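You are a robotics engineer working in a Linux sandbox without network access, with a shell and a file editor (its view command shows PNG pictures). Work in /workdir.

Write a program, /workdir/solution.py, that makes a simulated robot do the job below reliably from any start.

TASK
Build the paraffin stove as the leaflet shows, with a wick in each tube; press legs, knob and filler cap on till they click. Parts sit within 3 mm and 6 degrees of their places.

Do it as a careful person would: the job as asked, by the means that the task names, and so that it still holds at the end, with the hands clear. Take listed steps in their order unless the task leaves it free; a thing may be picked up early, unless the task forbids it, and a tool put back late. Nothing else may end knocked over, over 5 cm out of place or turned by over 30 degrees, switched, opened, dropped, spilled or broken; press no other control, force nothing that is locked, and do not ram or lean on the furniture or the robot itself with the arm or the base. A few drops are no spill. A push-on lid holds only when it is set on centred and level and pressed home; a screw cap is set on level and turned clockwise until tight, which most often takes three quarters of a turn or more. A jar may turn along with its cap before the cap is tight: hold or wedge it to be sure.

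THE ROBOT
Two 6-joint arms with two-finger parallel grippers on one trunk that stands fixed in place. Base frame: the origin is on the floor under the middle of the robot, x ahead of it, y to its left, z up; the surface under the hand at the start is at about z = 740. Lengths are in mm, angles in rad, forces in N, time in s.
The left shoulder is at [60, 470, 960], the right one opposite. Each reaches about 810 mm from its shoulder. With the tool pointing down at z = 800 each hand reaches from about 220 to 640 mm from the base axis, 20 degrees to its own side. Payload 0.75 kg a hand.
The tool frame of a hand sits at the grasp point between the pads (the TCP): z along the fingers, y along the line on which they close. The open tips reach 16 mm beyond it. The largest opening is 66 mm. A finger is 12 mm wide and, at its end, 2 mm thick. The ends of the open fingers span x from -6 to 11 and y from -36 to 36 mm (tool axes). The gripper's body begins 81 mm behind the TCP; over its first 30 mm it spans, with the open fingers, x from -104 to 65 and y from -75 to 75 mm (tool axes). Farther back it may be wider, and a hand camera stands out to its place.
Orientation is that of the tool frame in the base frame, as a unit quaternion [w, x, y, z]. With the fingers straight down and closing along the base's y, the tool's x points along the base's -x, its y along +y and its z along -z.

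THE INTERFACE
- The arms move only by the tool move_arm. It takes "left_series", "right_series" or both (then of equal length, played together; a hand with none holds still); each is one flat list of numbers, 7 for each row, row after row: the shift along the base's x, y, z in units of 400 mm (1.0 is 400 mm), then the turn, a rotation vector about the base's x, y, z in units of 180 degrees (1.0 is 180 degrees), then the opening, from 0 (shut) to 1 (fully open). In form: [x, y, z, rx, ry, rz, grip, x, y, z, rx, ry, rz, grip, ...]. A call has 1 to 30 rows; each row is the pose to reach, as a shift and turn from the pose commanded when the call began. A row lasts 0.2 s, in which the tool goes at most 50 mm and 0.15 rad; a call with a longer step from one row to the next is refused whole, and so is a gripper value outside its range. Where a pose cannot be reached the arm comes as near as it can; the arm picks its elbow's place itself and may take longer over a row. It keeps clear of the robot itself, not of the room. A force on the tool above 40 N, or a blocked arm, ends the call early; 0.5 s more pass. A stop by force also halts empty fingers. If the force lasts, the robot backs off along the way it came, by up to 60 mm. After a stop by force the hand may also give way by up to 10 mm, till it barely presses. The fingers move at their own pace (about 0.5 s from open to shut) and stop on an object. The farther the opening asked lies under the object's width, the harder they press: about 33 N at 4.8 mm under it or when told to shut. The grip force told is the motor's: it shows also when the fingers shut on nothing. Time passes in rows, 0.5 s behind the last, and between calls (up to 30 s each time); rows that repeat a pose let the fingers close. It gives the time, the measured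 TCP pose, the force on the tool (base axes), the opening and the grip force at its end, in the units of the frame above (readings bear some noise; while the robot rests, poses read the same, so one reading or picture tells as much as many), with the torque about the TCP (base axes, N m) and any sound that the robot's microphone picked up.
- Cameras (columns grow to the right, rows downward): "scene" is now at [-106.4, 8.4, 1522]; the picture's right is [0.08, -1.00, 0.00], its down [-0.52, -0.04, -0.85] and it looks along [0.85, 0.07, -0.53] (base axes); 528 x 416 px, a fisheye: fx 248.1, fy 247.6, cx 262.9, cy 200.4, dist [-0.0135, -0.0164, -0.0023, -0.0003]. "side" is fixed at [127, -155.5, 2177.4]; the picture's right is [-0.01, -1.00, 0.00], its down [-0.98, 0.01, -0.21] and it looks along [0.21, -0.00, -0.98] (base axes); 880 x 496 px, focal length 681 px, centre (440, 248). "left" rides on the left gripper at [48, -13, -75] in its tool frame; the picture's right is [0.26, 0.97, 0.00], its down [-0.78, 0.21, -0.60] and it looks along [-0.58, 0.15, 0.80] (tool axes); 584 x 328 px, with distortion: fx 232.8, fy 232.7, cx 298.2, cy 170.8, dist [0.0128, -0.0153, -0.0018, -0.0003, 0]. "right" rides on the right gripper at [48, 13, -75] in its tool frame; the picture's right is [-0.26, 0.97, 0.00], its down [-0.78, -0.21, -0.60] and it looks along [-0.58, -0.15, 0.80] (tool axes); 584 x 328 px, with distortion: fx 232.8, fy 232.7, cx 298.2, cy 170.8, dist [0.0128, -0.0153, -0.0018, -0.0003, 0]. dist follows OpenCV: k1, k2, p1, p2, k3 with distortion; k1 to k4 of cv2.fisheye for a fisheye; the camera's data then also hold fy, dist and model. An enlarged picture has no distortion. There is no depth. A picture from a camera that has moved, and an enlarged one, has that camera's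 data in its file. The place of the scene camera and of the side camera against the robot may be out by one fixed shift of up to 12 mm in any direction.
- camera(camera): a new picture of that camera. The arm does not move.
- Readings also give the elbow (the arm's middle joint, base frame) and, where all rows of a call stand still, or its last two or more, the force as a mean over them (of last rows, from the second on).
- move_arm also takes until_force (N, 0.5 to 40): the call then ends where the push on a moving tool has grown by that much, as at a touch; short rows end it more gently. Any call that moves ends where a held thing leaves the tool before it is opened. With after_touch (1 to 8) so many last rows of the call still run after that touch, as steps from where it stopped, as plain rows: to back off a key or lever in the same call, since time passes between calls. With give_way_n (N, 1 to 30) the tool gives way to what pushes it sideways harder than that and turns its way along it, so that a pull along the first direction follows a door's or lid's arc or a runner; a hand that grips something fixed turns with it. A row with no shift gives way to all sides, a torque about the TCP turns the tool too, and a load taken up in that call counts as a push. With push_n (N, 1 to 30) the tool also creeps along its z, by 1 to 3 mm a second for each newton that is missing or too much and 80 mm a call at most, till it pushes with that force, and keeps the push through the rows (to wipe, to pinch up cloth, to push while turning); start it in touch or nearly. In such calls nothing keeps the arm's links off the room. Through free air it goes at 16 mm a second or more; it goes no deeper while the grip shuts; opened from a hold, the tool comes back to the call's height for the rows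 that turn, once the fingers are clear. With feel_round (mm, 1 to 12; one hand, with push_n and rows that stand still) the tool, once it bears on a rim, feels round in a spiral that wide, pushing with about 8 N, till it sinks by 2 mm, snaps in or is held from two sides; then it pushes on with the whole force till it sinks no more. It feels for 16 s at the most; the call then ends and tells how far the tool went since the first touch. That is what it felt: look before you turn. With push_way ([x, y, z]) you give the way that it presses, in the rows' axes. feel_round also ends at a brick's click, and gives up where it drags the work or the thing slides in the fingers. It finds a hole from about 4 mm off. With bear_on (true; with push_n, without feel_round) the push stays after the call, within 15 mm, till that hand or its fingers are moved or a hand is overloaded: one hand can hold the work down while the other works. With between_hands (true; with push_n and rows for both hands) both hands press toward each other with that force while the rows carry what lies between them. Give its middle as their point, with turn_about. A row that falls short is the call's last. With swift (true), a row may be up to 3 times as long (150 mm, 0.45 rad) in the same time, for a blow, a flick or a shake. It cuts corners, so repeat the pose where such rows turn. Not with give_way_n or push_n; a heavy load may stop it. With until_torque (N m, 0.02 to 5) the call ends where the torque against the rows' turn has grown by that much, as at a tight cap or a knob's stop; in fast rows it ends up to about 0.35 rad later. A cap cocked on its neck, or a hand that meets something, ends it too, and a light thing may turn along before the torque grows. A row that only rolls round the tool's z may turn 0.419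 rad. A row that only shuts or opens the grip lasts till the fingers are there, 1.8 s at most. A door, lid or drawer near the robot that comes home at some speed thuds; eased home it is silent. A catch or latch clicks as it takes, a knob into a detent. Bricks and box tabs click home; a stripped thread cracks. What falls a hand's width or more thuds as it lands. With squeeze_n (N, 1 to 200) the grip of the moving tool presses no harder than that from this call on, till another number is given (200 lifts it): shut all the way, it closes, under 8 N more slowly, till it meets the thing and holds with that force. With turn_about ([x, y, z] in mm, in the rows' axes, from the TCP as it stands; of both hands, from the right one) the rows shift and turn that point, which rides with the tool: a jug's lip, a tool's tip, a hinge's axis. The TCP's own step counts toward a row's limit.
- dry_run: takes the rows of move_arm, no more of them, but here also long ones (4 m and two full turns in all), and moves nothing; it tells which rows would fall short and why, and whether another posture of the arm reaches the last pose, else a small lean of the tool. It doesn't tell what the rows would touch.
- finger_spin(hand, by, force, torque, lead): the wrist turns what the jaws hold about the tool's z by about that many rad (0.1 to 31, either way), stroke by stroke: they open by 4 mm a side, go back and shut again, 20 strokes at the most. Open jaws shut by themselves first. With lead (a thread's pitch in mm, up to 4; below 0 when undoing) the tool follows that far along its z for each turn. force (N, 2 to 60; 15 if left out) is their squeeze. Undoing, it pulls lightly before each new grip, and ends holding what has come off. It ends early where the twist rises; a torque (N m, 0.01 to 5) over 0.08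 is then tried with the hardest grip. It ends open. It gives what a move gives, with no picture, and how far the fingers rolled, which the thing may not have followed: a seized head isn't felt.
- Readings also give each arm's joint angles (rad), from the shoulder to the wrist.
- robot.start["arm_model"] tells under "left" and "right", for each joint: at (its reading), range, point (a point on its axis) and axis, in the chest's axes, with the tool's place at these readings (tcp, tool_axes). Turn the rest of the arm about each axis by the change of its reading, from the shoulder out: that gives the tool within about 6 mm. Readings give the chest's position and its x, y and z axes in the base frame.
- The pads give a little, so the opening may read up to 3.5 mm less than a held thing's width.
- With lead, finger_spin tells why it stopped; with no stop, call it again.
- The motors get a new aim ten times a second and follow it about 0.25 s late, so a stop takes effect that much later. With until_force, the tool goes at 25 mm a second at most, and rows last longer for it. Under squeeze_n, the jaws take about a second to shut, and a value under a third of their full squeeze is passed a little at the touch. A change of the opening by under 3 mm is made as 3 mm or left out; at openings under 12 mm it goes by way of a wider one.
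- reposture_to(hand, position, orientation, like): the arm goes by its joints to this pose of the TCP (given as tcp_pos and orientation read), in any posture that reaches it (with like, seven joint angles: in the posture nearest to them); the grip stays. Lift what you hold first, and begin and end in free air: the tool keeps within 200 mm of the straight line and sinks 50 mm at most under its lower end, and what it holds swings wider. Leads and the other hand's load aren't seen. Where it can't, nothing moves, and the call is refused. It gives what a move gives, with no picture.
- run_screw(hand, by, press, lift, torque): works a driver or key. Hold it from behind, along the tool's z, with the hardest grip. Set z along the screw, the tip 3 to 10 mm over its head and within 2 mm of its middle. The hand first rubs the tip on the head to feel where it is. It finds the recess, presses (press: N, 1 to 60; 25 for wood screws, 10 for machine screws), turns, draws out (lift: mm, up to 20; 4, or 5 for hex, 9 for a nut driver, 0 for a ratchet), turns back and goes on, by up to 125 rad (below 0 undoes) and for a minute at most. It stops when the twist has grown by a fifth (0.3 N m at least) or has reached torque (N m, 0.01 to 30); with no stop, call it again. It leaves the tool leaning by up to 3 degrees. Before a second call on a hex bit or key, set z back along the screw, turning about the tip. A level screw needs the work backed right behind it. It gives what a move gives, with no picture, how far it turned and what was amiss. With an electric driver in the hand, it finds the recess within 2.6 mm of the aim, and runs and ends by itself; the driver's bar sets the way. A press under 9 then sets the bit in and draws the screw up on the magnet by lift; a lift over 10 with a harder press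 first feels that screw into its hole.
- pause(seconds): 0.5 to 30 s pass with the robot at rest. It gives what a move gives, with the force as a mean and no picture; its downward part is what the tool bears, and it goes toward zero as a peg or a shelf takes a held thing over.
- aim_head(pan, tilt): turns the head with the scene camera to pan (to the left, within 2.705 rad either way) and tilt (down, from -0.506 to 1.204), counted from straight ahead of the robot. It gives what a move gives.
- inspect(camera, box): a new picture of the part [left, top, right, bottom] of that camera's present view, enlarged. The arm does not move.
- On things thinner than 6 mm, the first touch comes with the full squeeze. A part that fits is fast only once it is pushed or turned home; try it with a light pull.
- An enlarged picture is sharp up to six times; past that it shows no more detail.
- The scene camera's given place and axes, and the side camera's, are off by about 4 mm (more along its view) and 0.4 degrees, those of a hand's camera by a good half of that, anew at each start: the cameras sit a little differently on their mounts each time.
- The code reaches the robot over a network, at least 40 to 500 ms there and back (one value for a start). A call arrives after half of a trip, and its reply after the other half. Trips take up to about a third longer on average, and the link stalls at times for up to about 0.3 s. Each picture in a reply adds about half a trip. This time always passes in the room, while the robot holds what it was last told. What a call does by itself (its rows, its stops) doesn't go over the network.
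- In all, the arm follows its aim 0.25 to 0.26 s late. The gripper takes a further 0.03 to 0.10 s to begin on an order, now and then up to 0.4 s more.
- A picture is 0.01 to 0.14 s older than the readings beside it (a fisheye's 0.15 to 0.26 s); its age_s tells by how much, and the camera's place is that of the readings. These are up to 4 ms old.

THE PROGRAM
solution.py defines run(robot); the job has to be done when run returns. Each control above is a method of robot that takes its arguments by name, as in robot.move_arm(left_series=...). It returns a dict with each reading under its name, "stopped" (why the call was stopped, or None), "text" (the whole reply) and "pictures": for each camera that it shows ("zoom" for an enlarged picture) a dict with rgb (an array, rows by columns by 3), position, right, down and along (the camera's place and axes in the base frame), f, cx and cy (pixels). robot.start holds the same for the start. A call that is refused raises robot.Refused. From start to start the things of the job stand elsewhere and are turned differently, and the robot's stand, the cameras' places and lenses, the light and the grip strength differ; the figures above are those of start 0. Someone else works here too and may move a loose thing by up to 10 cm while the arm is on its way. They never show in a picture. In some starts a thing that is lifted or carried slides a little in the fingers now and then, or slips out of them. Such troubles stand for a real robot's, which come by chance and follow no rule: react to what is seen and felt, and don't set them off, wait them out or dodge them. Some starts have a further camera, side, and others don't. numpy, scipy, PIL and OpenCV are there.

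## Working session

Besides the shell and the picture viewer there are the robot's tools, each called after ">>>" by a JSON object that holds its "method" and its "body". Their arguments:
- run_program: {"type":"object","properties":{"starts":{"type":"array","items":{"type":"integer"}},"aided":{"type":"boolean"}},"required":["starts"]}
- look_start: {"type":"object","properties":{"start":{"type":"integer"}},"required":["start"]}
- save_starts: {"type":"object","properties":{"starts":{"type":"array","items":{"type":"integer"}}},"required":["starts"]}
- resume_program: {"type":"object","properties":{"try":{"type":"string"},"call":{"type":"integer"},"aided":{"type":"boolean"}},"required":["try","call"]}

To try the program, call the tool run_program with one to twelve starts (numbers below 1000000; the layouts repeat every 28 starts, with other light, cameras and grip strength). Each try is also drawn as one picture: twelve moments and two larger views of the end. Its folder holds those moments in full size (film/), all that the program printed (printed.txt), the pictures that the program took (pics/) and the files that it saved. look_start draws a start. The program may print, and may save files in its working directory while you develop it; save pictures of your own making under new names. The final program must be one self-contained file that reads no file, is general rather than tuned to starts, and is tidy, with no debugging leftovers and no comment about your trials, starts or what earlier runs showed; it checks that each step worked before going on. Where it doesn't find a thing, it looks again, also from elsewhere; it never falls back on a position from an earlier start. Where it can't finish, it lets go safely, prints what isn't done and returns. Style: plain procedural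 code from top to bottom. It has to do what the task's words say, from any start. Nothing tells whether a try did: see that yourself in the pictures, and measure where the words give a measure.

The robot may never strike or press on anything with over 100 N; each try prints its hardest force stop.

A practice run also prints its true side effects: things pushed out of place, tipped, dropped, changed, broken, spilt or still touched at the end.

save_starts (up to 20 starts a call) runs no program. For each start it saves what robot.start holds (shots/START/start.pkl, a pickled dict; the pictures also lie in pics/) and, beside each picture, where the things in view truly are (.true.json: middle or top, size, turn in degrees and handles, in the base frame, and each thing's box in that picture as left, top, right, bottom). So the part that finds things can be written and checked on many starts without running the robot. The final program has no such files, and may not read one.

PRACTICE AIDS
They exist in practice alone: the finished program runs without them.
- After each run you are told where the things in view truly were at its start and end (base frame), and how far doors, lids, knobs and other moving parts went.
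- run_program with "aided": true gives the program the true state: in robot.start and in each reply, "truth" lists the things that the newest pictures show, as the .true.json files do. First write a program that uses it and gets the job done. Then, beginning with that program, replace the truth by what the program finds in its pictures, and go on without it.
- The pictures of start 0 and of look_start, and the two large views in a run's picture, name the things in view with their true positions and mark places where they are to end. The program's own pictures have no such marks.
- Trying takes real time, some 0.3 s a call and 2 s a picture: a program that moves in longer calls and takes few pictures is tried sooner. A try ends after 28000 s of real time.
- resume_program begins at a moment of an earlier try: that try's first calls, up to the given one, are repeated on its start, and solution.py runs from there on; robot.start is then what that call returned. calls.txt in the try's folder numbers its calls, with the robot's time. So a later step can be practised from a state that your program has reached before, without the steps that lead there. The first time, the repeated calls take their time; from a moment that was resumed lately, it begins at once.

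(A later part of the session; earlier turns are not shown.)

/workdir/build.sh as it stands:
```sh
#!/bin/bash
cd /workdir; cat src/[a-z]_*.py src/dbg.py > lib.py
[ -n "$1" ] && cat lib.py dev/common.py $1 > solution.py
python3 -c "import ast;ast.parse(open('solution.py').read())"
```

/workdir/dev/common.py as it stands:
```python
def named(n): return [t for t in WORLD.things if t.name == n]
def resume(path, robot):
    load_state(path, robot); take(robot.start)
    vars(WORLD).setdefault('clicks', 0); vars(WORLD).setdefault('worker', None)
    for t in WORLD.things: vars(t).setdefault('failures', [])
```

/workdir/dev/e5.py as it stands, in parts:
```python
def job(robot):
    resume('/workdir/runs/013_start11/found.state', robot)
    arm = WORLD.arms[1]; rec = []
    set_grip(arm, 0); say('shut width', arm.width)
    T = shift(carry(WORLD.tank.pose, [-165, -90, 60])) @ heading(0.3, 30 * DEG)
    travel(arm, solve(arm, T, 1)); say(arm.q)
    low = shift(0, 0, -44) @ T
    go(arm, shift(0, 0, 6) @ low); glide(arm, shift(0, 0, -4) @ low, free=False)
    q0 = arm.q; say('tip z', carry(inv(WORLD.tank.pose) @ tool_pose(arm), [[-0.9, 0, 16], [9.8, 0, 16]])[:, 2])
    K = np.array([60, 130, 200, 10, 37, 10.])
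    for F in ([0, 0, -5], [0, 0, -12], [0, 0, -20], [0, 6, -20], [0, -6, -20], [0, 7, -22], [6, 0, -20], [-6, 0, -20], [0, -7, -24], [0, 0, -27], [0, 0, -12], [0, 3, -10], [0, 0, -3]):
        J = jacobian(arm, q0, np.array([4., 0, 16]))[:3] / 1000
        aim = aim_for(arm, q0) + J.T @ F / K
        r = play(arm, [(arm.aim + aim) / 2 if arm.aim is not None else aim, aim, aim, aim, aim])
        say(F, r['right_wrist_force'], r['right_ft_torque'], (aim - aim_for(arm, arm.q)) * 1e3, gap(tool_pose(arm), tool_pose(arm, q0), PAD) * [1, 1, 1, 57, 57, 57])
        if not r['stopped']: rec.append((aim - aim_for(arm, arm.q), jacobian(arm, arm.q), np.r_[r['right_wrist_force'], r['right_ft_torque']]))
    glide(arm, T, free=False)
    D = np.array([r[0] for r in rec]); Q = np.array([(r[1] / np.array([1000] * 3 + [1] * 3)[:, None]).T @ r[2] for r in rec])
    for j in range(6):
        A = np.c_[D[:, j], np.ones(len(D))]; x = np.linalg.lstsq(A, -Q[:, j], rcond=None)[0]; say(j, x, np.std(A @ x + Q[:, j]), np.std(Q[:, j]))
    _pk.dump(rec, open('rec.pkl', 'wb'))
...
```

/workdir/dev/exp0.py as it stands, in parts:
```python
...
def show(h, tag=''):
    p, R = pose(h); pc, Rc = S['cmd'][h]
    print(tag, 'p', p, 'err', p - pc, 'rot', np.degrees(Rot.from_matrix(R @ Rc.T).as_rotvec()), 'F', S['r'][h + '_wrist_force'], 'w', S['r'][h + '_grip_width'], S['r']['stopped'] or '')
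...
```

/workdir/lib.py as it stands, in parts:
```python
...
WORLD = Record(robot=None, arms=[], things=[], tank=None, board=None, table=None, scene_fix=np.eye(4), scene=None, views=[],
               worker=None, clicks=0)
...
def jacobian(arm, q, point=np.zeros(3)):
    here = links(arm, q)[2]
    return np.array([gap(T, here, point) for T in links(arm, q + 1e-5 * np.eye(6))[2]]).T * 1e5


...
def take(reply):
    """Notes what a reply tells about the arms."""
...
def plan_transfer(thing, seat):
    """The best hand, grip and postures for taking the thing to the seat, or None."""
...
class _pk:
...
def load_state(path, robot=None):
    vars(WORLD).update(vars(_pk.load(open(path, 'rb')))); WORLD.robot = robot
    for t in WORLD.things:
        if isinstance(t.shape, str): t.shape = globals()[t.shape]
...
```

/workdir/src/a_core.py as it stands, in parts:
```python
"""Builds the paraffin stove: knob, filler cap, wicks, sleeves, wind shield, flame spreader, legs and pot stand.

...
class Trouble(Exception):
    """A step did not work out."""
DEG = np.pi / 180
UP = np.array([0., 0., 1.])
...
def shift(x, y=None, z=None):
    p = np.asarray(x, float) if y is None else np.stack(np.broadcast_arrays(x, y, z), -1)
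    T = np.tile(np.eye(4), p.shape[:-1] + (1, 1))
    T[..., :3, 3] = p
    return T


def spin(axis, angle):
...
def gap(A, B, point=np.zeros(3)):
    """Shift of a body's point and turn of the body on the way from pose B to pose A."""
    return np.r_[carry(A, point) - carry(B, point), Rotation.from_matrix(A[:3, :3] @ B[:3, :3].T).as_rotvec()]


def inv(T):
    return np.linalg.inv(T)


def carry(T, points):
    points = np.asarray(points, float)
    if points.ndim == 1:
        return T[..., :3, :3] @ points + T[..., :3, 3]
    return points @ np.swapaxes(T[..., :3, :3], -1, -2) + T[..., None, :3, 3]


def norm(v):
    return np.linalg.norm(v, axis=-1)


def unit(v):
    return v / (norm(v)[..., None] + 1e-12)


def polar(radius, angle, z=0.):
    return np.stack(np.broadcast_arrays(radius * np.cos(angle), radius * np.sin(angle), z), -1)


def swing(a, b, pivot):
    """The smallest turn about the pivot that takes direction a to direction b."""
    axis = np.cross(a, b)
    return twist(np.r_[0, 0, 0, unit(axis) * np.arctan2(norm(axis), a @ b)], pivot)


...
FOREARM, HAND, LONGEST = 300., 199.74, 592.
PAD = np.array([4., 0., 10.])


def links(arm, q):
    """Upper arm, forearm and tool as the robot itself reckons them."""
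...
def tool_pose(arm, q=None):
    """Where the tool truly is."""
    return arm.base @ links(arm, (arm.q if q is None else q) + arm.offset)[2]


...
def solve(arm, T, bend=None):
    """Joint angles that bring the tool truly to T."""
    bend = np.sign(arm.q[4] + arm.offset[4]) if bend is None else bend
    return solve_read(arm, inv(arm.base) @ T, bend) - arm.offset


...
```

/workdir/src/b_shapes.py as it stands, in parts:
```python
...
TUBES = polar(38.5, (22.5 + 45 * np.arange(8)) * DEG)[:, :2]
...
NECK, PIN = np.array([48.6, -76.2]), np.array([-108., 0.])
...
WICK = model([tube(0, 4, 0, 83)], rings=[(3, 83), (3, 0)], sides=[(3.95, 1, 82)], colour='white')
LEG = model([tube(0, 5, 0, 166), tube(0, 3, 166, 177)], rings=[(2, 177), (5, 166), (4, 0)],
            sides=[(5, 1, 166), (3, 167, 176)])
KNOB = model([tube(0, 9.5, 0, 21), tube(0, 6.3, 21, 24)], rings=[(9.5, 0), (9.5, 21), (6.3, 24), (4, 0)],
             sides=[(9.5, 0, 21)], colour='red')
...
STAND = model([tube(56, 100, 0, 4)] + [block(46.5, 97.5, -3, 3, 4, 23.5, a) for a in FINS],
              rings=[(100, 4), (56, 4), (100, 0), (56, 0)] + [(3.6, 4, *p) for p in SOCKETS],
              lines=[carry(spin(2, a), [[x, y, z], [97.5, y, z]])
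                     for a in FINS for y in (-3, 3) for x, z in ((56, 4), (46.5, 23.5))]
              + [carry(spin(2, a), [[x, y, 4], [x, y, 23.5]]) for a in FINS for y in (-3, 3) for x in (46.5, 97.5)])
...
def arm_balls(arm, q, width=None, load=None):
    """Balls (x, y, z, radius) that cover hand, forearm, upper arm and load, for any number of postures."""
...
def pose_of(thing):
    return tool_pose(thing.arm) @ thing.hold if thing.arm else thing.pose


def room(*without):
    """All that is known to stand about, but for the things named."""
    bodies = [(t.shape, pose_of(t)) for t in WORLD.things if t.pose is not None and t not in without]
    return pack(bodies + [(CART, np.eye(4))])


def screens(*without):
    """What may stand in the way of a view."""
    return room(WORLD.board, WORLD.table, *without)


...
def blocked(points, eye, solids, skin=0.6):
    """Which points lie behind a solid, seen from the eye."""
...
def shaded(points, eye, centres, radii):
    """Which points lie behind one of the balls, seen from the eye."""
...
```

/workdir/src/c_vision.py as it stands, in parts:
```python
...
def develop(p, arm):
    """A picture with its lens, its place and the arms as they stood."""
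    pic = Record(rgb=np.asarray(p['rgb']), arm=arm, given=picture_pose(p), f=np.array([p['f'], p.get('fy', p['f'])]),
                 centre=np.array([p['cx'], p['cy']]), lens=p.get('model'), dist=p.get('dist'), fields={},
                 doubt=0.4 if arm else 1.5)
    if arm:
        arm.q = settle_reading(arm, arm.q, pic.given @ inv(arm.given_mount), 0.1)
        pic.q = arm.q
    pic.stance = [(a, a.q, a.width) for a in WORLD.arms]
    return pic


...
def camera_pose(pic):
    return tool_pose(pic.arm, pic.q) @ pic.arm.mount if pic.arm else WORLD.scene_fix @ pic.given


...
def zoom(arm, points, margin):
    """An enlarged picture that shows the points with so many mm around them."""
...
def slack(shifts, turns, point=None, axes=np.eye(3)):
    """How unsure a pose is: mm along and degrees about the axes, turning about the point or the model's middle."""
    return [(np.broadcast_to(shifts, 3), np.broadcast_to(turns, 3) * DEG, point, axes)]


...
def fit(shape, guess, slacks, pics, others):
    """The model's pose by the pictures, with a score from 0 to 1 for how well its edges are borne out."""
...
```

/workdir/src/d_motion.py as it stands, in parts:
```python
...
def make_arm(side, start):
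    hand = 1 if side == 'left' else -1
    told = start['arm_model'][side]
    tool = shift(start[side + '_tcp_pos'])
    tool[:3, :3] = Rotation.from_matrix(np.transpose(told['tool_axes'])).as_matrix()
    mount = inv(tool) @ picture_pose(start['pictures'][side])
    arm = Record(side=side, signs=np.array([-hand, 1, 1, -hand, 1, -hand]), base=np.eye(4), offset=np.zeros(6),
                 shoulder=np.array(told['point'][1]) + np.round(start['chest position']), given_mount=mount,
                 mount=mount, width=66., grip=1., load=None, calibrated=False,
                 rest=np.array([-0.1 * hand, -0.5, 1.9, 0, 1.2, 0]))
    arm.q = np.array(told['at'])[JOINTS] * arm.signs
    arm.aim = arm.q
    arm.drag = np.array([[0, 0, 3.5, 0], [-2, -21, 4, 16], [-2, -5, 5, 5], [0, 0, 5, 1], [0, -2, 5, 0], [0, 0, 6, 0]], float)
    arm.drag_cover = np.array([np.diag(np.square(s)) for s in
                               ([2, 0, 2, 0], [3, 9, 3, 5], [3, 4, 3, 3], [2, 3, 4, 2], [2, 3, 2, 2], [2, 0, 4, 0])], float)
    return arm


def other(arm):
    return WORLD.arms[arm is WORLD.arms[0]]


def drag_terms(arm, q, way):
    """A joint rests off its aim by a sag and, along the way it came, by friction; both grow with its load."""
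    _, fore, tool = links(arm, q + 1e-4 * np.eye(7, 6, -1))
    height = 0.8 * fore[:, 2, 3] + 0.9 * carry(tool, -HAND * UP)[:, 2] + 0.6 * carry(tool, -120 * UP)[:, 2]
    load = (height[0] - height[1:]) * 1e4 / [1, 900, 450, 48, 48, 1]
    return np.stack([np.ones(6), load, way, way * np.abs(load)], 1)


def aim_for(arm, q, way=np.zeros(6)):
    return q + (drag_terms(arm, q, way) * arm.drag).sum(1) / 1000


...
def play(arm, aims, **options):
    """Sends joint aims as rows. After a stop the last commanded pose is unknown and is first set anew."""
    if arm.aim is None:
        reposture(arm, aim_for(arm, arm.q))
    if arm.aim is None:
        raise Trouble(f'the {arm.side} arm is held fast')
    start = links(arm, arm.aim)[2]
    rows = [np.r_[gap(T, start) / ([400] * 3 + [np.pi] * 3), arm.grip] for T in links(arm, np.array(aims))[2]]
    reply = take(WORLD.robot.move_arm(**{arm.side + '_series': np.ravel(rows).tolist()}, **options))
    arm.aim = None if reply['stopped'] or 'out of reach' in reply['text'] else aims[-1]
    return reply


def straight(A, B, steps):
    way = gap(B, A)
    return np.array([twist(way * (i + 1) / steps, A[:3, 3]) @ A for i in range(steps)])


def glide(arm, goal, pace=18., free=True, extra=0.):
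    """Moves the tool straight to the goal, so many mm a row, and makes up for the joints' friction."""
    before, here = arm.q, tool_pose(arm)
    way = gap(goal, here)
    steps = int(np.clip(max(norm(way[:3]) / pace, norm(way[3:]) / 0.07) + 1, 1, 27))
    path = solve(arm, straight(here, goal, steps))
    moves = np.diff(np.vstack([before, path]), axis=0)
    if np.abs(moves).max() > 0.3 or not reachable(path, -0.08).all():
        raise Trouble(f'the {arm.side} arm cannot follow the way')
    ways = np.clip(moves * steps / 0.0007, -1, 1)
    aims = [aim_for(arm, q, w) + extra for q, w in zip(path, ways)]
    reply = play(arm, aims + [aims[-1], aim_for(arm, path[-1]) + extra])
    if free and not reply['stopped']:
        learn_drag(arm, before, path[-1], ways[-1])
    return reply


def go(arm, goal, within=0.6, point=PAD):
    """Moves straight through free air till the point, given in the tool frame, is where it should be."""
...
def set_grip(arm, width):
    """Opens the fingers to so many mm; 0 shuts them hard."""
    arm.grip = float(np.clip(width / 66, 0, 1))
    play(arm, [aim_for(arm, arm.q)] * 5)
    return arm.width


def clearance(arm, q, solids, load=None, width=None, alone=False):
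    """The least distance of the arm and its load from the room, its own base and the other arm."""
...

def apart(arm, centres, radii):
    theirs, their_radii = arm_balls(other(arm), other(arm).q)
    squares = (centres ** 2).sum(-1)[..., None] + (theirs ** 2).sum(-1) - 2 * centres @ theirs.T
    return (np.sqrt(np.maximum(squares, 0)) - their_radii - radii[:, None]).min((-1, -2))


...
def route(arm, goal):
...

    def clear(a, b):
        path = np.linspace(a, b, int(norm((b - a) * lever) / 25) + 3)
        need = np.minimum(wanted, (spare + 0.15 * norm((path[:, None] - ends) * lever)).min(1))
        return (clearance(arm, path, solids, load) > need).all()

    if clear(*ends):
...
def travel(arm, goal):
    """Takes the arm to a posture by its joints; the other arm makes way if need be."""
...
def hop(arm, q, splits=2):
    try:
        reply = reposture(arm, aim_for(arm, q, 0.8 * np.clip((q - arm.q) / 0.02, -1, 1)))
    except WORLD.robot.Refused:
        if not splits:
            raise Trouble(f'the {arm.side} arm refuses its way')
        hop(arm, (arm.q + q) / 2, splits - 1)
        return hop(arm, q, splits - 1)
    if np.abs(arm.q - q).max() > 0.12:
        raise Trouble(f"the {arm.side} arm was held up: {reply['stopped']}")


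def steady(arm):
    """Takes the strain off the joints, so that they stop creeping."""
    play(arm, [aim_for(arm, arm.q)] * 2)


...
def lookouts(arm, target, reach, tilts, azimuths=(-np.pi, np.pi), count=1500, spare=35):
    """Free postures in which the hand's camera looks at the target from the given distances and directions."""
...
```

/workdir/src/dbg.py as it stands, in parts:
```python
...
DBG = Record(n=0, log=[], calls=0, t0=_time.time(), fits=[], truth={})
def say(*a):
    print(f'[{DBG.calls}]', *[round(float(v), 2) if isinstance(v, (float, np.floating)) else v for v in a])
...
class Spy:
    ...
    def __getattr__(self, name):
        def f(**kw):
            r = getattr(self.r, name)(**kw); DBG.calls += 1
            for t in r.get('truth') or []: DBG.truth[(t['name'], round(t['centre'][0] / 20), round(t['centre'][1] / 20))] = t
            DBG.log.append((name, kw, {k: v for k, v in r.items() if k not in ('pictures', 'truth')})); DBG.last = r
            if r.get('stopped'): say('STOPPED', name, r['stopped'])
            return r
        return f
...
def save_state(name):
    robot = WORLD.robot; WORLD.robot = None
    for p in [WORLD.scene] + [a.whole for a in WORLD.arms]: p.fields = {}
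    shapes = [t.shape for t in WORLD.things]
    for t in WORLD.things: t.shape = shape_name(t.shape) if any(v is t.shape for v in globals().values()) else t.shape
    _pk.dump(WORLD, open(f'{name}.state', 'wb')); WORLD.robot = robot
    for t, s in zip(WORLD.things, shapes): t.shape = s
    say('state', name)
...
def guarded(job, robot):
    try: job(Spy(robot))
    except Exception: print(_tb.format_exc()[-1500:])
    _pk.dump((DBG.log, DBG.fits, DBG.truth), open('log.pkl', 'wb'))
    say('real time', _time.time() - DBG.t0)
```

```bash
cd /workdir; ./build.sh; cat > t6.py <<'E'
from lib import *
import re, lib
load_state('runs/013_start11/found.state'); WORLD.clicks=0
log=lib._pk.load(open('runs/014_start11/log.pkl','rb'))[0]
arm=WORLD.arms[1]; D=[];Q=[]
for line in open('runs/014_start11/printed.txt'):
    m=re.findall(r'\[([^\]]*)\]',line)
    if len(m)==6 and m[0] not in ('13','17'):
        n=int(m[0]); r=log[n-1][2]; take(r); d=np.array(m[4].split(),float)/1e3
        J=jacobian(arm,arm.q); J[:3]/=1000; D.append(d); Q.append(-J.T@np.r_[r['right_wrist_force'],r['right_ft_torque']]); print(d*1e3,Q[-1])
D=np.array(D);Q=np.array(Q); print(arm.q)
for j in range(6):
    A=np.c_[D[:,j],np.ones(len(D))]; x=np.linalg.lstsq(A,Q[:,j],rcond=None)[0]; print(j,x,np.std(A@x-Q[:,j]).round(2),D[:,j]@Q[:,j]/(D[:,j]@D[:,j]))
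print(log[12][2]['text'][:400])
E
python3 t6.py; head -3 runs/014_start11/printed.txt
```

```text
[ 1.42 17.77  6.49 13.6  -0.96  1.82] [-0.41  2.69  3.21  0.58  0.27  0.08]
[ 4.54 44.4  16.67  5.83 -3.08  9.01] [ 1.31  7.04  3.95  0.94 -0.8   0.12]
[ 7.6  72.13 28.63 19.39 -5.45  8.42] [ 1.37 13.5  10.78  1.83 -0.01 -0.  ]
[ 33.54  63.2   16.99  -0.93 -32.61  26.77] [ 5.67 13.02  4.64  1.38 -3.79  0.13]
[-17.76  81.33  39.82  32.25  19.94 -11.47] [-2.32 15.34 13.54  2.02  2.42  0.07]
[-27.25  68.2   19.13   4.53  12.23  -0.7 ] [-4.82 12.74  6.92  0.5   1.3  -0.15]
[ 47.15  77.14  31.53  60.01 -19.26  -1.64] [ 6.89 15.38 11.94  2.98 -2.4   0.42]
[ 1.13  0.52  2.03 -1.06  0.4   1.83]
0 [156.76  -0.  ] 0.5 156.71524112276978
1 [210.02  -1.34] 0.63 190.20598708356886
2 [361.28  -0.37] 1.04 347.9494095766726
3 [36.45  0.76] 0.42 55.90333841305813
4 [117.63   0.06] 0.33 116.74385897767068
5 [0.22 0.09] 0.16 3.229086831784414
time_s: 214.9
left_tcp_pos: [364.6, 136.3, 995.5]
left_orientation: [-0.186, 0.132, 0.972, -0.051]
left_wrist_force: [4.9, -4.1, 3.1]
left_mean force: [-3.16, 3.1, -0.41]
left_ft_torque: [0.16, 0.16, -0.09]
left_grip_width: 66.1
left_grip_force: 0.0
left_joint angles: [0.707, 0.513, 0.0, 1.098, 0.293, 1.789, 0.463]
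left_elbow: [211.1, 340.9, 1192.1]
right_tcp_pos: [309.5, -100.7, 769.6]
right_orie
[1] shut width 0.0
[4] [ 1.14  0.4   2.03 -0.9   0.47  1.59]
[7] tip z [5.97 0.5 ]
```

```bash
cd /workdir; python3 - <<'E'
s=open('src/d_motion.py').read()
s=s.replace('''def aim_for(arm, q, way=np.zeros(6)):
    return q + (drag_terms(arm, q, way) * arm.drag).sum(1) / 1000
''','''def strain_for(arm, q, point, force):
    """How far the aims must lead for the point (tool frame) to push with this force."""
    return jacobian(arm, q, point)[:3].T @ force / 1000 / STIFFNESS


def aim_for(arm, q, way=np.zeros(6)):
    aim = q + (drag_terms(arm, q, way) * arm.drag).sum(1) / 1000
    if arm.load and arm.bearing:
        aim += strain_for(arm, q, carry(arm.load.hold, arm.load.shape.middle), arm.load.shape.craft.weight * UP)
    return aim
''')
s=s.replace("load=None, calibrated=False,","load=None, bearing=False, calibrated=False,")
s=s.replace('''    arm.aim = None if reply['stopped'] or 'out of reach' in reply['text'] else aims[-1]
    return reply
''','''    arm.aim = None if reply['stopped'] or 'out of reach' in reply['text'] else aims[-1]
    check_load(arm)
    return reply


def check_load(arm):
    if arm.load and arm.width < arm.load.shape.craft.width - 5.5:
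        thing, arm.load = arm.load, None
        thing.pose, thing.arm = None, None
        raise Trouble(f'the {thing.name} slipped out of the fingers')
''')
s=s.replace('''    if np.abs(arm.q - q).max() > 0.12:
''','''    check_load(arm)
    if np.abs(arm.q - q).max() > 0.12:
''')
s=s.replace('''def glide(arm, goal, pace=18., free=True, extra=0.):''','''def glide(arm, goal, pace=18., free=True):''')
s=s.replace('''    aims = [aim_for(arm, q, w) + extra for q, w in zip(path, ways)]
    reply = play(arm, aims + [aims[-1], aim_for(arm, path[-1]) + extra])''','''    aims = [aim_for(arm, q, w) for q, w in zip(path, ways)]
    reply = play(arm, aims + [aims[-1], aim_for(arm, path[-1])])''')
s=s.replace('''    start = links(arm, arm.aim)[2]
''','''    start = links(arm, arm.aim)[2]
    way = gap(links(arm, aims[0])[2], start)
    aims = list(np.linspace(arm.aim, aims[0], int(max(norm(way[:3]) / 35, norm(way[3:]) / 0.11)) + 2)[1:-1]) + list(aims)
''')
s=s.replace("+ 1, 1, 27))","+ 1, 1, 25))")
s=s.replace('''def apart(arm, centres, radii):
    theirs, their_radii = arm_balls(other(arm), other(arm).q)
''','''def apart(arm, centres, radii, their_q=None):
    theirs, their_radii = arm_balls(other(arm), other(arm).q if their_q is None else their_q)
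''')
s=s.replace('''        need = np.minimum(wanted, (spare + 0.15 * norm((path[:, None] - ends) * lever)).min(1))
        return (clearance(arm, path, solids, load) > need).all()
''','''        growth = 0.15 * norm((path[:, None] - ends) * lever)
        return ((lowest(path) > np.minimum(WORLD.board.pose[2, 3] + 115, (lowest(ends) - 3 + growth).min(1))).all()
                and (clearance(arm, path, solids, load) > np.minimum(wanted, (spare + growth).min(1))).all())
''')
s=s.replace('''    def clear(a, b):
        path =''','''    def lowest(path):
        centres, radii = arm_balls(arm, path, load=load)
        return (centres[..., 2] - radii)[:, radii < 40].min(-1)

    def clear(a, b):
        path =''')
open('src/d_motion.py','w').write(s)
s=open('src/a_core.py').read()
s=s.replace("PAD = np.array([4., 0., 10.])","PAD = np.array([4., 0., 10.])\nSTIFFNESS = np.array([157., 200., 350., 50., 117., 25.])")
open('src/a_core.py','w').write(s)
E
cat > src/h_work.py <<'E'
# ---------------------------------------------------------------- picking up

def refit(thing, pics):
    """Corrects the place of a thing that stands or lies about; tells whether the pictures show it."""
    shape, others = thing.shape, screens(thing)
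    racked = shape in (WICK, LEG) and thing.pose[2, 2] > 0.9
    guesses = [thing.pose] + ([thing.pose @ shift(0, 0, shape.height) @ spin(0, np.pi)] if shape is KNOB else [])
    if shape is STAND:
        doubt = slack([4, 4, 1.5], [0.7, 0.7, 2])
    elif racked:
        doubt = slack([3.5, 3.5, 1], 0.01) + slack(0.01, [1.5, 1.5, 0.01], thing.pose[:3, 3])
    else:
        doubt = slack([4, 4, 3], 0.01) + slack(0.01, np.array([1, 1, 0]) * (14 if shape.radius < 20 else 5) + 0.01,
                                               axes=thing.pose[:3, :3])
    seen = max((fit(shape, guess, doubt, pics, others) for guess in guesses), key=lambda s: s.score)
    if seen.score < 0.42 or seen.count < 20:
        return False
    thing.pose = seen.pose
    return True


def examine(thing):
    """Looks closely at a thing from two sides."""
    target, others = carry(thing.pose, thing.shape.middle), screens(thing)
    marks = carry(thing.pose, thing.shape.beads)
    reach = 125 + 1.5 * max(thing.shape.radius, thing.shape.height / 2)
    pics, views = [], []
    for _ in range(2):
        options = []
        for arm in WORLD.arms:
            for q in lookouts(arm, target, (reach, reach + 110), (0, 50 * DEG), count=600)[:40]:
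                eye = (tool_pose(arm, q) @ arm.mount)[:3, 3]
                merit = (-3 * blocked(marks, eye, others).mean() - norm(eye - target) / 300 - 0.08 * norm(q - arm.q)
                         + sum(2 * min(norm(unit(eye - target) - view), 0.6) for view in views))
                options.append((merit, arm, q, unit(eye - target)))
        if not options:
            break
        _, arm, q, view = max(options, key=lambda o: o[0])
        travel(arm, q)
        steady(arm)
        views.append(view)
        pics.append(zoom(arm, marks, 14))
        if not refit(thing, pics):
            thing.pose = None
            raise Trouble(f'the {thing.name} is no longer where it was')


def pick_up(thing, plan):
    """Closes in on the thing, looking twice, and lifts it. Tells False if it lies so differently as to need a new plan."""
    arm, craft, planned = plan.arm, thing.shape.craft, thing.pose
    grasp = inv(planned) @ tool_pose(arm, plan.pick[2])
    set_grip(arm, craft.opening)
    travel(arm, plan.pick[0])
    steady(arm)
    pics = []
    for back in (25, 0):
        marks = carry(thing.pose, thing.shape.beads)
        pics.append(zoom(arm, marks[norm(marks - carry(thing.pose, grasp[:3, 3])) < 150], 12))
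        pics[-1].doubt = 0.25
        if not refit(thing, pics):
            glide(arm, tool_pose(arm, plan.pick[0]))
            thing.pose = None
            raise Trouble(f'the {thing.name} is no longer where it was')
        change = gap(thing.pose, planned, grasp[:3, 3])
        tight = clearance(arm, solve(arm, thing.pose @ grasp), room(thing), alone=True) < -1.5
        if norm(change[:3]) > 10 or norm(change[3:]) > 12 * DEG or tight:
            glide(arm, tool_pose(arm, plan.pick[0]))
            return False
        go(arm, thing.pose @ grasp @ shift(0, 0, -back), 1.3)
    miss = gap(thing.pose @ grasp, tool_pose(arm), PAD)
    if norm(miss[:3]) > 4 or abs(set_grip(arm, 0) - craft.width + 1.5) > 4:
        set_grip(arm, craft.opening)
        glide(arm, tool_pose(arm, plan.pick[0]), free=False)
        raise Trouble(f'the fingers missed the {thing.name}')
    thing.hold, thing.arm, arm.load, arm.bearing, WORLD.worker = inv(grasp), arm, thing, True, arm
    glide(arm, shift(craft.lift * UP) @ tool_pose(arm), 12, free=False)
    return True


# ---------------------------------------------------------------- watching a part go in

def seat_marks(thing, seat):
    """The foot of the held part, and the mouth that it has to enter."""
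    foot = thing.shape.beads[thing.shape.beads[:, 2] < 1] * [1.05, 1.05, 1]
    return np.vstack([carry(pose_of(thing), foot + 2 * UP), carry(seat, foot + (thing.shape.craft.entry + 1) * UP)])


def shown_share(marks, eye, others, balls):
    return 1 - (blocked(marks, eye, others) | shaded(marks, eye, *balls)).mean()


def watch_from(arm, thing, seat, postures, eyes):
    """Sets the free arm's camera where it sees the part's foot well, across the views so far, and out of the way."""
    marks, others = seat_marks(thing, seat), screens(thing)
    target, carrier = marks.mean(0), other(arm)
    reach = 150 + 0.9 * thing.shape.radius
    options = np.vstack([arm.q, lookouts(arm, target, (reach, reach + 130), (40 * DEG, 85 * DEG), count=2500, spare=40)[:150]])
    balls = arm_balls(arm, options)
    options = options[np.min([apart(arm, *balls, q) for q in postures], 0) > 45]
    hand, merits = arm_balls(carrier, carrier.q), []
    for q in options:
        camera = tool_pose(arm, q) @ arm.mount
        eye = camera[:3, 3]
        view = unit(target - eye)
        across = min([abs(np.cross(unit(target - e) * [1, 1, 0], view)[2]) for e in eyes] + [0.75])
        merits.append(3 * shown_share(marks, eye, others, hand) + 3 * across - abs(norm(target - eye) - reach) / 250
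                      - abs(view[2] + 0.45) - 9 * (carry(inv(camera) @ shift(eye), view) @ [0, -0.25, 0.97] < 0.975)
                      - 0.1 * norm(q - arm.q) + 0.35 * np.array_equal(q, arm.q))
    if not merits or max(merits) < 0:
        return False
    best = options[np.argmax(merits)]
    if not np.array_equal(best, arm.q):
        set_grip(arm, 66) if arm.grip < 1 else None
        travel(arm, best)
        steady(arm)
    return True


def register(pic, base, *without):
    """Corrects a picture's place by the base in it, so that what it shows is measured against the base."""
    pic.doubt = 0.
    seen = fit(base.shape, base.pose, slack(1.2 if pic.arm else 2.5, 0.35), [pic], screens(base, *without))
    if seen.score < 0.4:
        seen = fit(base.shape, base.pose, slack(5, 1.2), [pic], screens(base, *without))
    if seen.score < 0.4 or seen.count < 30:
        return False
    pic.fix, pic.doubt = base.pose @ inv(seen.pose), 0.15
    return True


def seat_picture(arm, thing, base, seat):
    beads = thing.shape.beads
    marks = np.vstack([seat_marks(thing, seat), carry(pose_of(thing), beads[beads[:, 2] < 95])])
    pic = zoom(arm, marks, max(42 - thing.shape.radius, 18))
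    return [pic] if register(pic, base) else []


def measure(thing, base, seat, postures):
    """Finds how the held part hangs in the fingers and against the base, by views from two sides."""
    arm, shape = thing.arm, thing.shape
    marks, others, pics = seat_marks(thing, seat), screens(thing), []
    if shown_share(marks, camera_pose(WORLD.scene)[:3, 3], others, arm_balls(arm, arm.q)) > 0.55:
        pics += seat_picture(None, thing, base, seat)
    for look in range(4):
        if watch_from(other(arm), thing, seat, postures, [camera_pose(p)[:3, 3] for p in pics]):
            pics += seat_picture(other(arm), thing, base, seat)
        if len(pics) < 2:
            continue
        tool = tool_pose(arm)
        for wide in (1, 3):
            doubt = slack(1, 0.3) + slack(wide * np.array([1.5, 0.5, 1.5]), wide * np.array([2, 3, 2]), carry(tool, PAD), tool[:3, :3])
            seen = fit(shape, pose_of(thing), doubt, pics, others)
            if seen.score > 0.5:
                break
        if seen.score > 0.42 and seen.count > 25:
            foot = np.c_[np.eye(3), np.cross(carry(seen.pose, np.zeros(3)) - carry(seen.pose, shape.middle), np.eye(3))]
            if np.linalg.eigvalsh((foot @ seen.cover @ foot.T)[:2, :2]).max() < 0.8 ** 2:
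                thing.hold = inv(tool) @ seen.pose
                return
    raise Trouble(f'the {thing.name} cannot be seen in the fingers')


def aligned(thing, seat):
    """The tool's pose that has the held part in its seat, with the least turn from where it is now."""
    pose = pose_of(thing)
    if thing.shape is STAND:
        goal = min(seat @ thing.shape.craft.turns, key=lambda T: norm(gap(T, pose)[3:]))
    else:
        goal = swing(pose[:3, 2], seat[:3, 2], np.zeros(3)) @ pose
        goal[:3, 3] = seat[:3, 3]
    return goal @ inv(thing.hold)


def height_over(thing, seat):
    return carry(inv(seat), pose_of(thing)[:3, 3])[2]


def align(thing, base, seat, hover, postures):
    """Holds the part straight over its seat, as the cameras confirm."""
    arm = thing.arm
    for _ in range(4):
        go(arm, shift(hover * UP) @ aligned(thing, seat), 1.5, thing.hold[:3, 3])
        measure(thing, base, seat, postures)
        miss = gap(shift(hover * UP) @ aligned(thing, seat), tool_pose(arm), thing.hold[:3, 3])
        if norm(miss[:2]) < 4 and norm(miss[3:]) < 2.5 * DEG:
            return
    raise Trouble(f'the {thing.name} does not come over its seat')


def lower(thing, seat, height, pace=6.):
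    """Lowers the part along its seat's axis; tells how far above that height it stays."""
    glide(thing.arm, shift(height * UP) @ aligned(thing, seat), pace, free=False)
    return height_over(thing, seat) - height


def enter(thing, seat):
    """Lets the part's foot into the mouth of its seat; if it sits on the rim, it is rubbed about a little."""
    arm, craft = thing.arm, thing.shape.craft
    foot = thing.hold[:3, 3]
    go(arm, shift((craft.entry + 4) * UP) @ aligned(thing, seat), 0.9, foot)
    deep = shift((craft.entry - 8) * UP) @ aligned(thing, seat)
    glide(arm, deep, 3, free=False)
    for radius in (1.5, 3):
        if height_over(thing, seat) < craft.entry - 3.5:
            break
        for turn in np.arange(0, 6.2, np.pi / 2):
            glide(arm, shift(polar(radius, turn + radius)) @ deep, 5, free=False)
            if height_over(thing, seat) < craft.entry - 3.5:
                break
    return height_over(thing, seat) < craft.entry - 3.5


def press(thing, seat):
    """Pushes the part straight down, ever harder, till it clicks."""
    arm, clicks = thing.arm, WORLD.clicks
    for force in (6, 12, 17, 22, 26, 30):
        q = solve(arm, shift(max(height_over(thing, seat) - 3, 0) * UP) @ aligned(thing, seat))
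        way = np.sign(jacobian(arm, q, thing.hold[:3, 3])[2] * -1) * [0, 1, 1, 0, 1, 0]
        aim = aim_for(arm, q, 0.6 * way) + strain_for(arm, q, thing.hold[:3, 3], -force * UP)
        reply = play(arm, [aim] * 4)
        if WORLD.clicks > clicks or reply['stopped']:
            break
    steady(arm)
    return WORLD.clicks > clicks


def let_go(thing):
    """Opens the fingers and draws the hand back."""
    arm, craft = thing.arm, thing.shape.craft
    thing.pose, thing.arm, arm.load = pose_of(thing), None, None
    set_grip(arm, min(craft.opening, craft.width + 10))
    glide(arm, tool_pose(arm) @ shift(0, 0, -55), 8, free=False)


def put_in(thing, base, seat, plan):
    """Carries the held part to its seat and fits it there."""
    arm, craft = thing.arm, thing.shape.craft
    travel(arm, plan.place[0])
    for attempt in range(3):
        for hover in craft.hovers[attempt > 0 and -1:]:
            align(thing, base, seat, hover, plan.place)
        if enter(thing, seat):
            break
    else:
        raise Trouble(f'the {thing.name} does not go in')
    arm.bearing = False
    lower(thing, seat, craft.short - 2)
    if craft.press and not press(thing, seat):
        print(f'the {thing.name} did not click')
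    let_go(thing)


def inspect_seat(thing, base, seat):
    """How far the part that was let go is off its seat, in mm and degrees."""
    thing.pose = aligned_free(thing, seat)
    pics = seat_picture(None, thing, base, seat) + seat_picture(other(WORLD.worker), thing, base, seat)
    seen = fit(thing.shape, thing.pose, slack([1.5, 1.5, 5], [2, 2, 0.5]), pics, screens(thing)) if pics else None
    return seen


def aligned_free(thing, seat):
    return min(seat @ thing.shape.craft.turns, key=lambda T: norm(gap(T, thing.pose)[3:]))


E
python3 - <<'E'
s=open('/workdir/src/c_vision.py').read()
s=s.replace("doubt=0.4 if arm else 1.5)","doubt=0.4 if arm else 1.5, fix=np.eye(4))")
s=s.replace("    return tool_pose(pic.arm, pic.q) @ pic.arm.mount if pic.arm else WORLD.scene_fix @ pic.given","    return pic.fix @ (tool_pose(pic.arm, pic.q) @ pic.arm.mount if pic.arm else WORLD.scene_fix @ pic.given)")
open('/workdir/src/c_vision.py','w').write(s)
E
cat > dev/common.py <<'E'
def named(n): return [t for t in WORLD.things if t.name == n]
def resume(path, robot):
    load_state(path, robot); take(robot.start)
    vars(WORLD).setdefault('clicks', 0); vars(WORLD).setdefault('worker', None)
    for t in WORLD.things: vars(t).setdefault('failures', [])
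    for p in [WORLD.scene] + [a.whole for a in WORLD.arms]: vars(p).setdefault('fix', np.eye(4))
    for a in WORLD.arms: vars(a).setdefault('bearing', False)
def traced(name, show):
    f = globals()[name]
    def g(*a, **k):
        r = f(*a, **k); say(name, *show(r, *a, **k)); return r
    globals()[name] = g
def _rel(t, seat):
    R = inv(seat) @ pose_of(t); return R[:3, 3], R[:2, 2] / DEG
def _F(arm): return DBG.last.get(arm.side + '_wrist_force')
traced('measure', lambda r, t, b, seat, p: _rel(t, seat))
traced('enter', lambda r, t, seat: (r, *_rel(t, seat), _F(t.arm)))
traced('lower', lambda r, t, seat, *a: (*_rel(t, seat), _F(t.arm)))
traced('press', lambda r, t, seat: (r, *_rel(t, seat)))
traced('pick_up', lambda r, t, p: (r, t.name, p.arm.side, 'width', p.arm.width, _F(p.arm)))
traced('plan_transfer', lambda p, t, *a: (t.name, None) if p is None else (t.name, f'{p.arm.side} {p.merit:.1f} t{np.arccos(-p.grip[2,2])/DEG:.0f}{"u" if p.grip[2,0]>0 else "d"}', carry(p.grip, PAD)))
E
cat > dev/e6.py <<'E'
def do(t, base, local):
    seat = base.pose @ local
    for k in range(3):
        plan = plan_transfer(t, seat)
        if pick_up(t, plan): break
    put_in(t, base, seat, plan)
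    s = inspect_seat(t, base, seat)
    say('SEATED', t.name, s.score, (inv(base.pose) @ s.pose)[:3, 3], s.pose[:2, 2] / DEG); t.pose = s.pose
    save_state(f's{DBG.calls}')
def job(robot):
    resume('/workdir/runs/013_start11/found.state', robot)
    tank = WORLD.tank
    do(named('filler cap')[0], tank, shift(*NECK, 59))
    ws = sorted(named('wick'), key=lambda t: norm(t.pose[:3, 3] - WORLD.arms[0].shoulder))
    do(ws[0], tank, shift(*TUBES[7], 60))
    examine(named('knob')[0])
    do(named('knob')[0], tank, shift(*PIN, 88))
def run(robot): guarded(job, robot)
E
python3 - <<'E'
s=open('/workdir/src/dbg.py').read()
s=s.replace("            if r.get('stopped'): say('STOPPED', name, r['stopped'])\n","            if r.get('stopped'): say('STOPPED', name, r['stopped'][:110])\n            for l in r.get('text', '').split('\\n'):\n                if any(w in l for w in ('sound', 'click', 'thud', 'heard')): say('SOUND', l[:150])\n")
open('/workdir/src/dbg.py','w').write(s)
E
./build.sh dev/e6.py; python3 t9.py 2>&1 | head -22
```

```text
tank (476, -17)
   knob 18 ['r -9.8 t75d'] 0.1
   filler cap 16 ['r -13.7 t20u'] 0.1
   wick 14 ['l -1.6 t50d', 'l -2.7 t50d', 'l -1.7 t60d', 'l -2.0 t50d', 'l -1.4 t60d', 'l -1.7 t50d', 'l -1.2 t60u', 'l -0.7 t60d'] 1.5
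   inner sleeve 14 ['r -0.1 t50u'] 0.2
   outer sleeve 12 ['r -3.1 t40d'] 0.2
   wind shield 16 ['r -3.4 t40d'] 0.2
   flame spreader 14 ['r -1.2 t40d'] 0.2
   leg 42 ['r -6.6 t50d', 'r -0.7 t40d', 'l -0.3 t60u'] 2.3
   pot stand 122 ['l -8.1 t40u'] 0.1
tank (545, 55)
   knob 18 ['r -10.3 t75d'] 0.0
   filler cap 16 ['--'] 0.1
   wick 14 ['l -1.9 t50d', 'l -2.7 t50d', 'l -2.0 t50u', 'l -2.0 t50d', 'l -0.8 t60d', 'l -1.7 t60d', 'l -0.7 t60d', 'l -1.6 t60d'] 1.5
   inner sleeve 14 ['l -1.7 t70d'] 0.2
   outer sleeve 12 ['--'] 0.2
   wind shield 16 ['--'] 0.1
   flame spreader 14 ['l -1.2 t50u'] 0.2
   leg 42 ['--', 'l -1.7 t60u', 'l 0.0 t60d'] 2.8
   pot stand 122 ['l -8.8 t40u'] 0.1
tank (483, -171)
   knob 18 ['r -9.9 t85d'] 0.1
```

>>> {"method": "resume_program", "body": {"try": "runs/013_start11", "call": 123}}

```text
start 11: the program ran to its end; ended at 220 s after 19 calls; force stops 0; side effects: none; picture: runs/015_start11/film.png
truly, at the start (base frame, mm): stove tank middle [480.0, -20.0, 819.0], turned -90.0 degrees; glass fibre wick middle [318.0, 315.0, 793.0], turned -90.0 degrees; glass fibre wick middle [318.0, 279.0, 793.0], turned -90.0 degrees; glass fibre wick middle [318.0, 243.0, 793.0], turned -90.0 degrees; glass fibre wick middle [318.0, 207.0, 793.0], turned -90.0 degrees; glass fibre wick middle [363.0, 315.0, 793.0], turned -90.0 degrees; glass fibre wick middle [363.0, 279.0, 793.0], turned -90.0 degrees; glass fibre wick middle [363.0, 243.0, 793.0], turned -90.0 degrees; glass fibre wick middle [363.0, 207.0, 793.0], turned -90.0 degrees; inner sleeve middle [413.0, -195.0, 794.0], turned -90.0 degrees; outer sleeve middle [323.0, -374.0, 797.0], turned -140.0 degrees; wind shield middle [582.0, -323.0, 798.0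], turned -105.0 degrees; flame spreader middle [310.0, -219.0, 766.0], turned -168.0 degrees; pot stand middle [508.0, 235.0, 775.0], turned -90.0 degrees; stove leg middle [318.0, 155.0, 840.0], turned -90.0 degrees; stove leg middle [318.0, 115.0, 840.0], turned -90.0 degrees
truly, at the end (base frame, mm): stove tank middle [480.0, -20.0, 819.0], turned -90.0 degrees; glass fibre wick middle [318.0, 315.0, 793.0], turned -90.0 degrees; glass fibre wick middle [318.0, 279.0, 793.0], turned -90.0 degrees; glass fibre wick middle [318.0, 243.0, 793.0], turned -90.0 degrees; glass fibre wick middle [318.0, 207.0, 793.0], turned -90.0 degrees; glass fibre wick middle [363.0, 315.0, 793.0], turned -90.0 degrees; glass fibre wick middle [363.0, 279.0, 793.0], turned -90.0 degrees; glass fibre wick middle [363.0, 243.0, 793.0], turned -90.0 degrees; glass fibre wick middle [363.0, 207.0, 793.0], turned -90.0 degrees; inner sleeve middle [413.0, -195.0, 794.0], turned -90.0 degrees; outer sleeve middle [323.0, -374.0, 797.0], turned -140.0 degrees; wind shield middle [582.0, -323.0, 798.0], turned -105.0 degrees; flame spreader middle [310.0, -219.0, 766.0], turned -168.0 degrees; pot stand middle [508.0, 235.0, 775.0], turned -90.0 degrees; stove leg middle [318.0, 155.0, 840.0], turned -90.0 degrees; stove leg middle [318.0, 115.0, 840.0], turned -90.0 degrees
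[0] plan_transfer filler cap right -12.5 t20u [ 0.  0. 11.]
[6]   fit1 CAP [6] sc 0.79 n 84 [-1.65 -0.23  2.45] [-0.71 -1.09 -0.03]
[11]   fit2 CAP [6, 11] sc 0.80 n 152 [-0.37 -0.25 -0.06] [-1.78  2.29 -0.  ]
Traceback (most recent call last):
  File "solution.py", line 1534, in guarded
    try: job(Spy(robot))
         ~~~^^^^^^^^^^^^
  File "solution.py", line 1571, in job
    do(named('filler cap')[0], tank, shift(*NECK, 59))
    ~~^^^^^^^^^^^^^^^^^^^^^^^^^^^^^^^^^^^^^^^^^^^^^^^^
  File "solution.py", line 1563, in do
    if pick_up(t, plan): break
       ~~~~~~~^^^^^^^^^
  File "solution.py", line 1548, in g
    r = f(*a, **k); say(name, *show(r, *a, **k)); return r
  File "solution.py", line 1270, in pick_up
    raise Trouble(f'the fingers missed the {thing.name}')
<run_path>.Trouble: the fingers missed the filler cap

[19] real time 143.07
```

```bash
cd /workdir; cut -c1-170 $(ls -d runs/*/ | tail -1)printed.txt | head -40
```

```text
[0] plan_transfer filler cap right -12.5 t20u [ 0.  0. 11.]
[6]   fit1 CAP [6] sc 0.79 n 84 [-1.65 -0.23  2.45] [-0.71 -1.09 -0.03]
[11]   fit2 CAP [6, 11] sc 0.80 n 152 [-0.37 -0.25 -0.06] [-1.78  2.29 -0.  ]
Traceback (most recent call last):
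  File "solution.py", line 1534, in guarded
    try: job(Spy(robot))
         ~~~^^^^^^^^^^^^
  File "solution.py", line 1571, in job
    do(named('filler cap')[0], tank, shift(*NECK, 59))
    ~~^^^^^^^^^^^^^^^^^^^^^^^^^^^^^^^^^^^^^^^^^^^^^^^^
  File "solution.py", line 1563, in do
    if pick_up(t, plan): break
       ~~~~~~~^^^^^^^^^
  File "solution.py", line 1548, in g
    r = f(*a, **k); say(name, *show(r, *a, **k)); return r
  File "solution.py", line 1270, in pick_up
    raise Trouble(f'the fingers missed the {thing.name}')
<run_path>.Trouble: the fingers missed the filler cap

[19] real time 143.07
```

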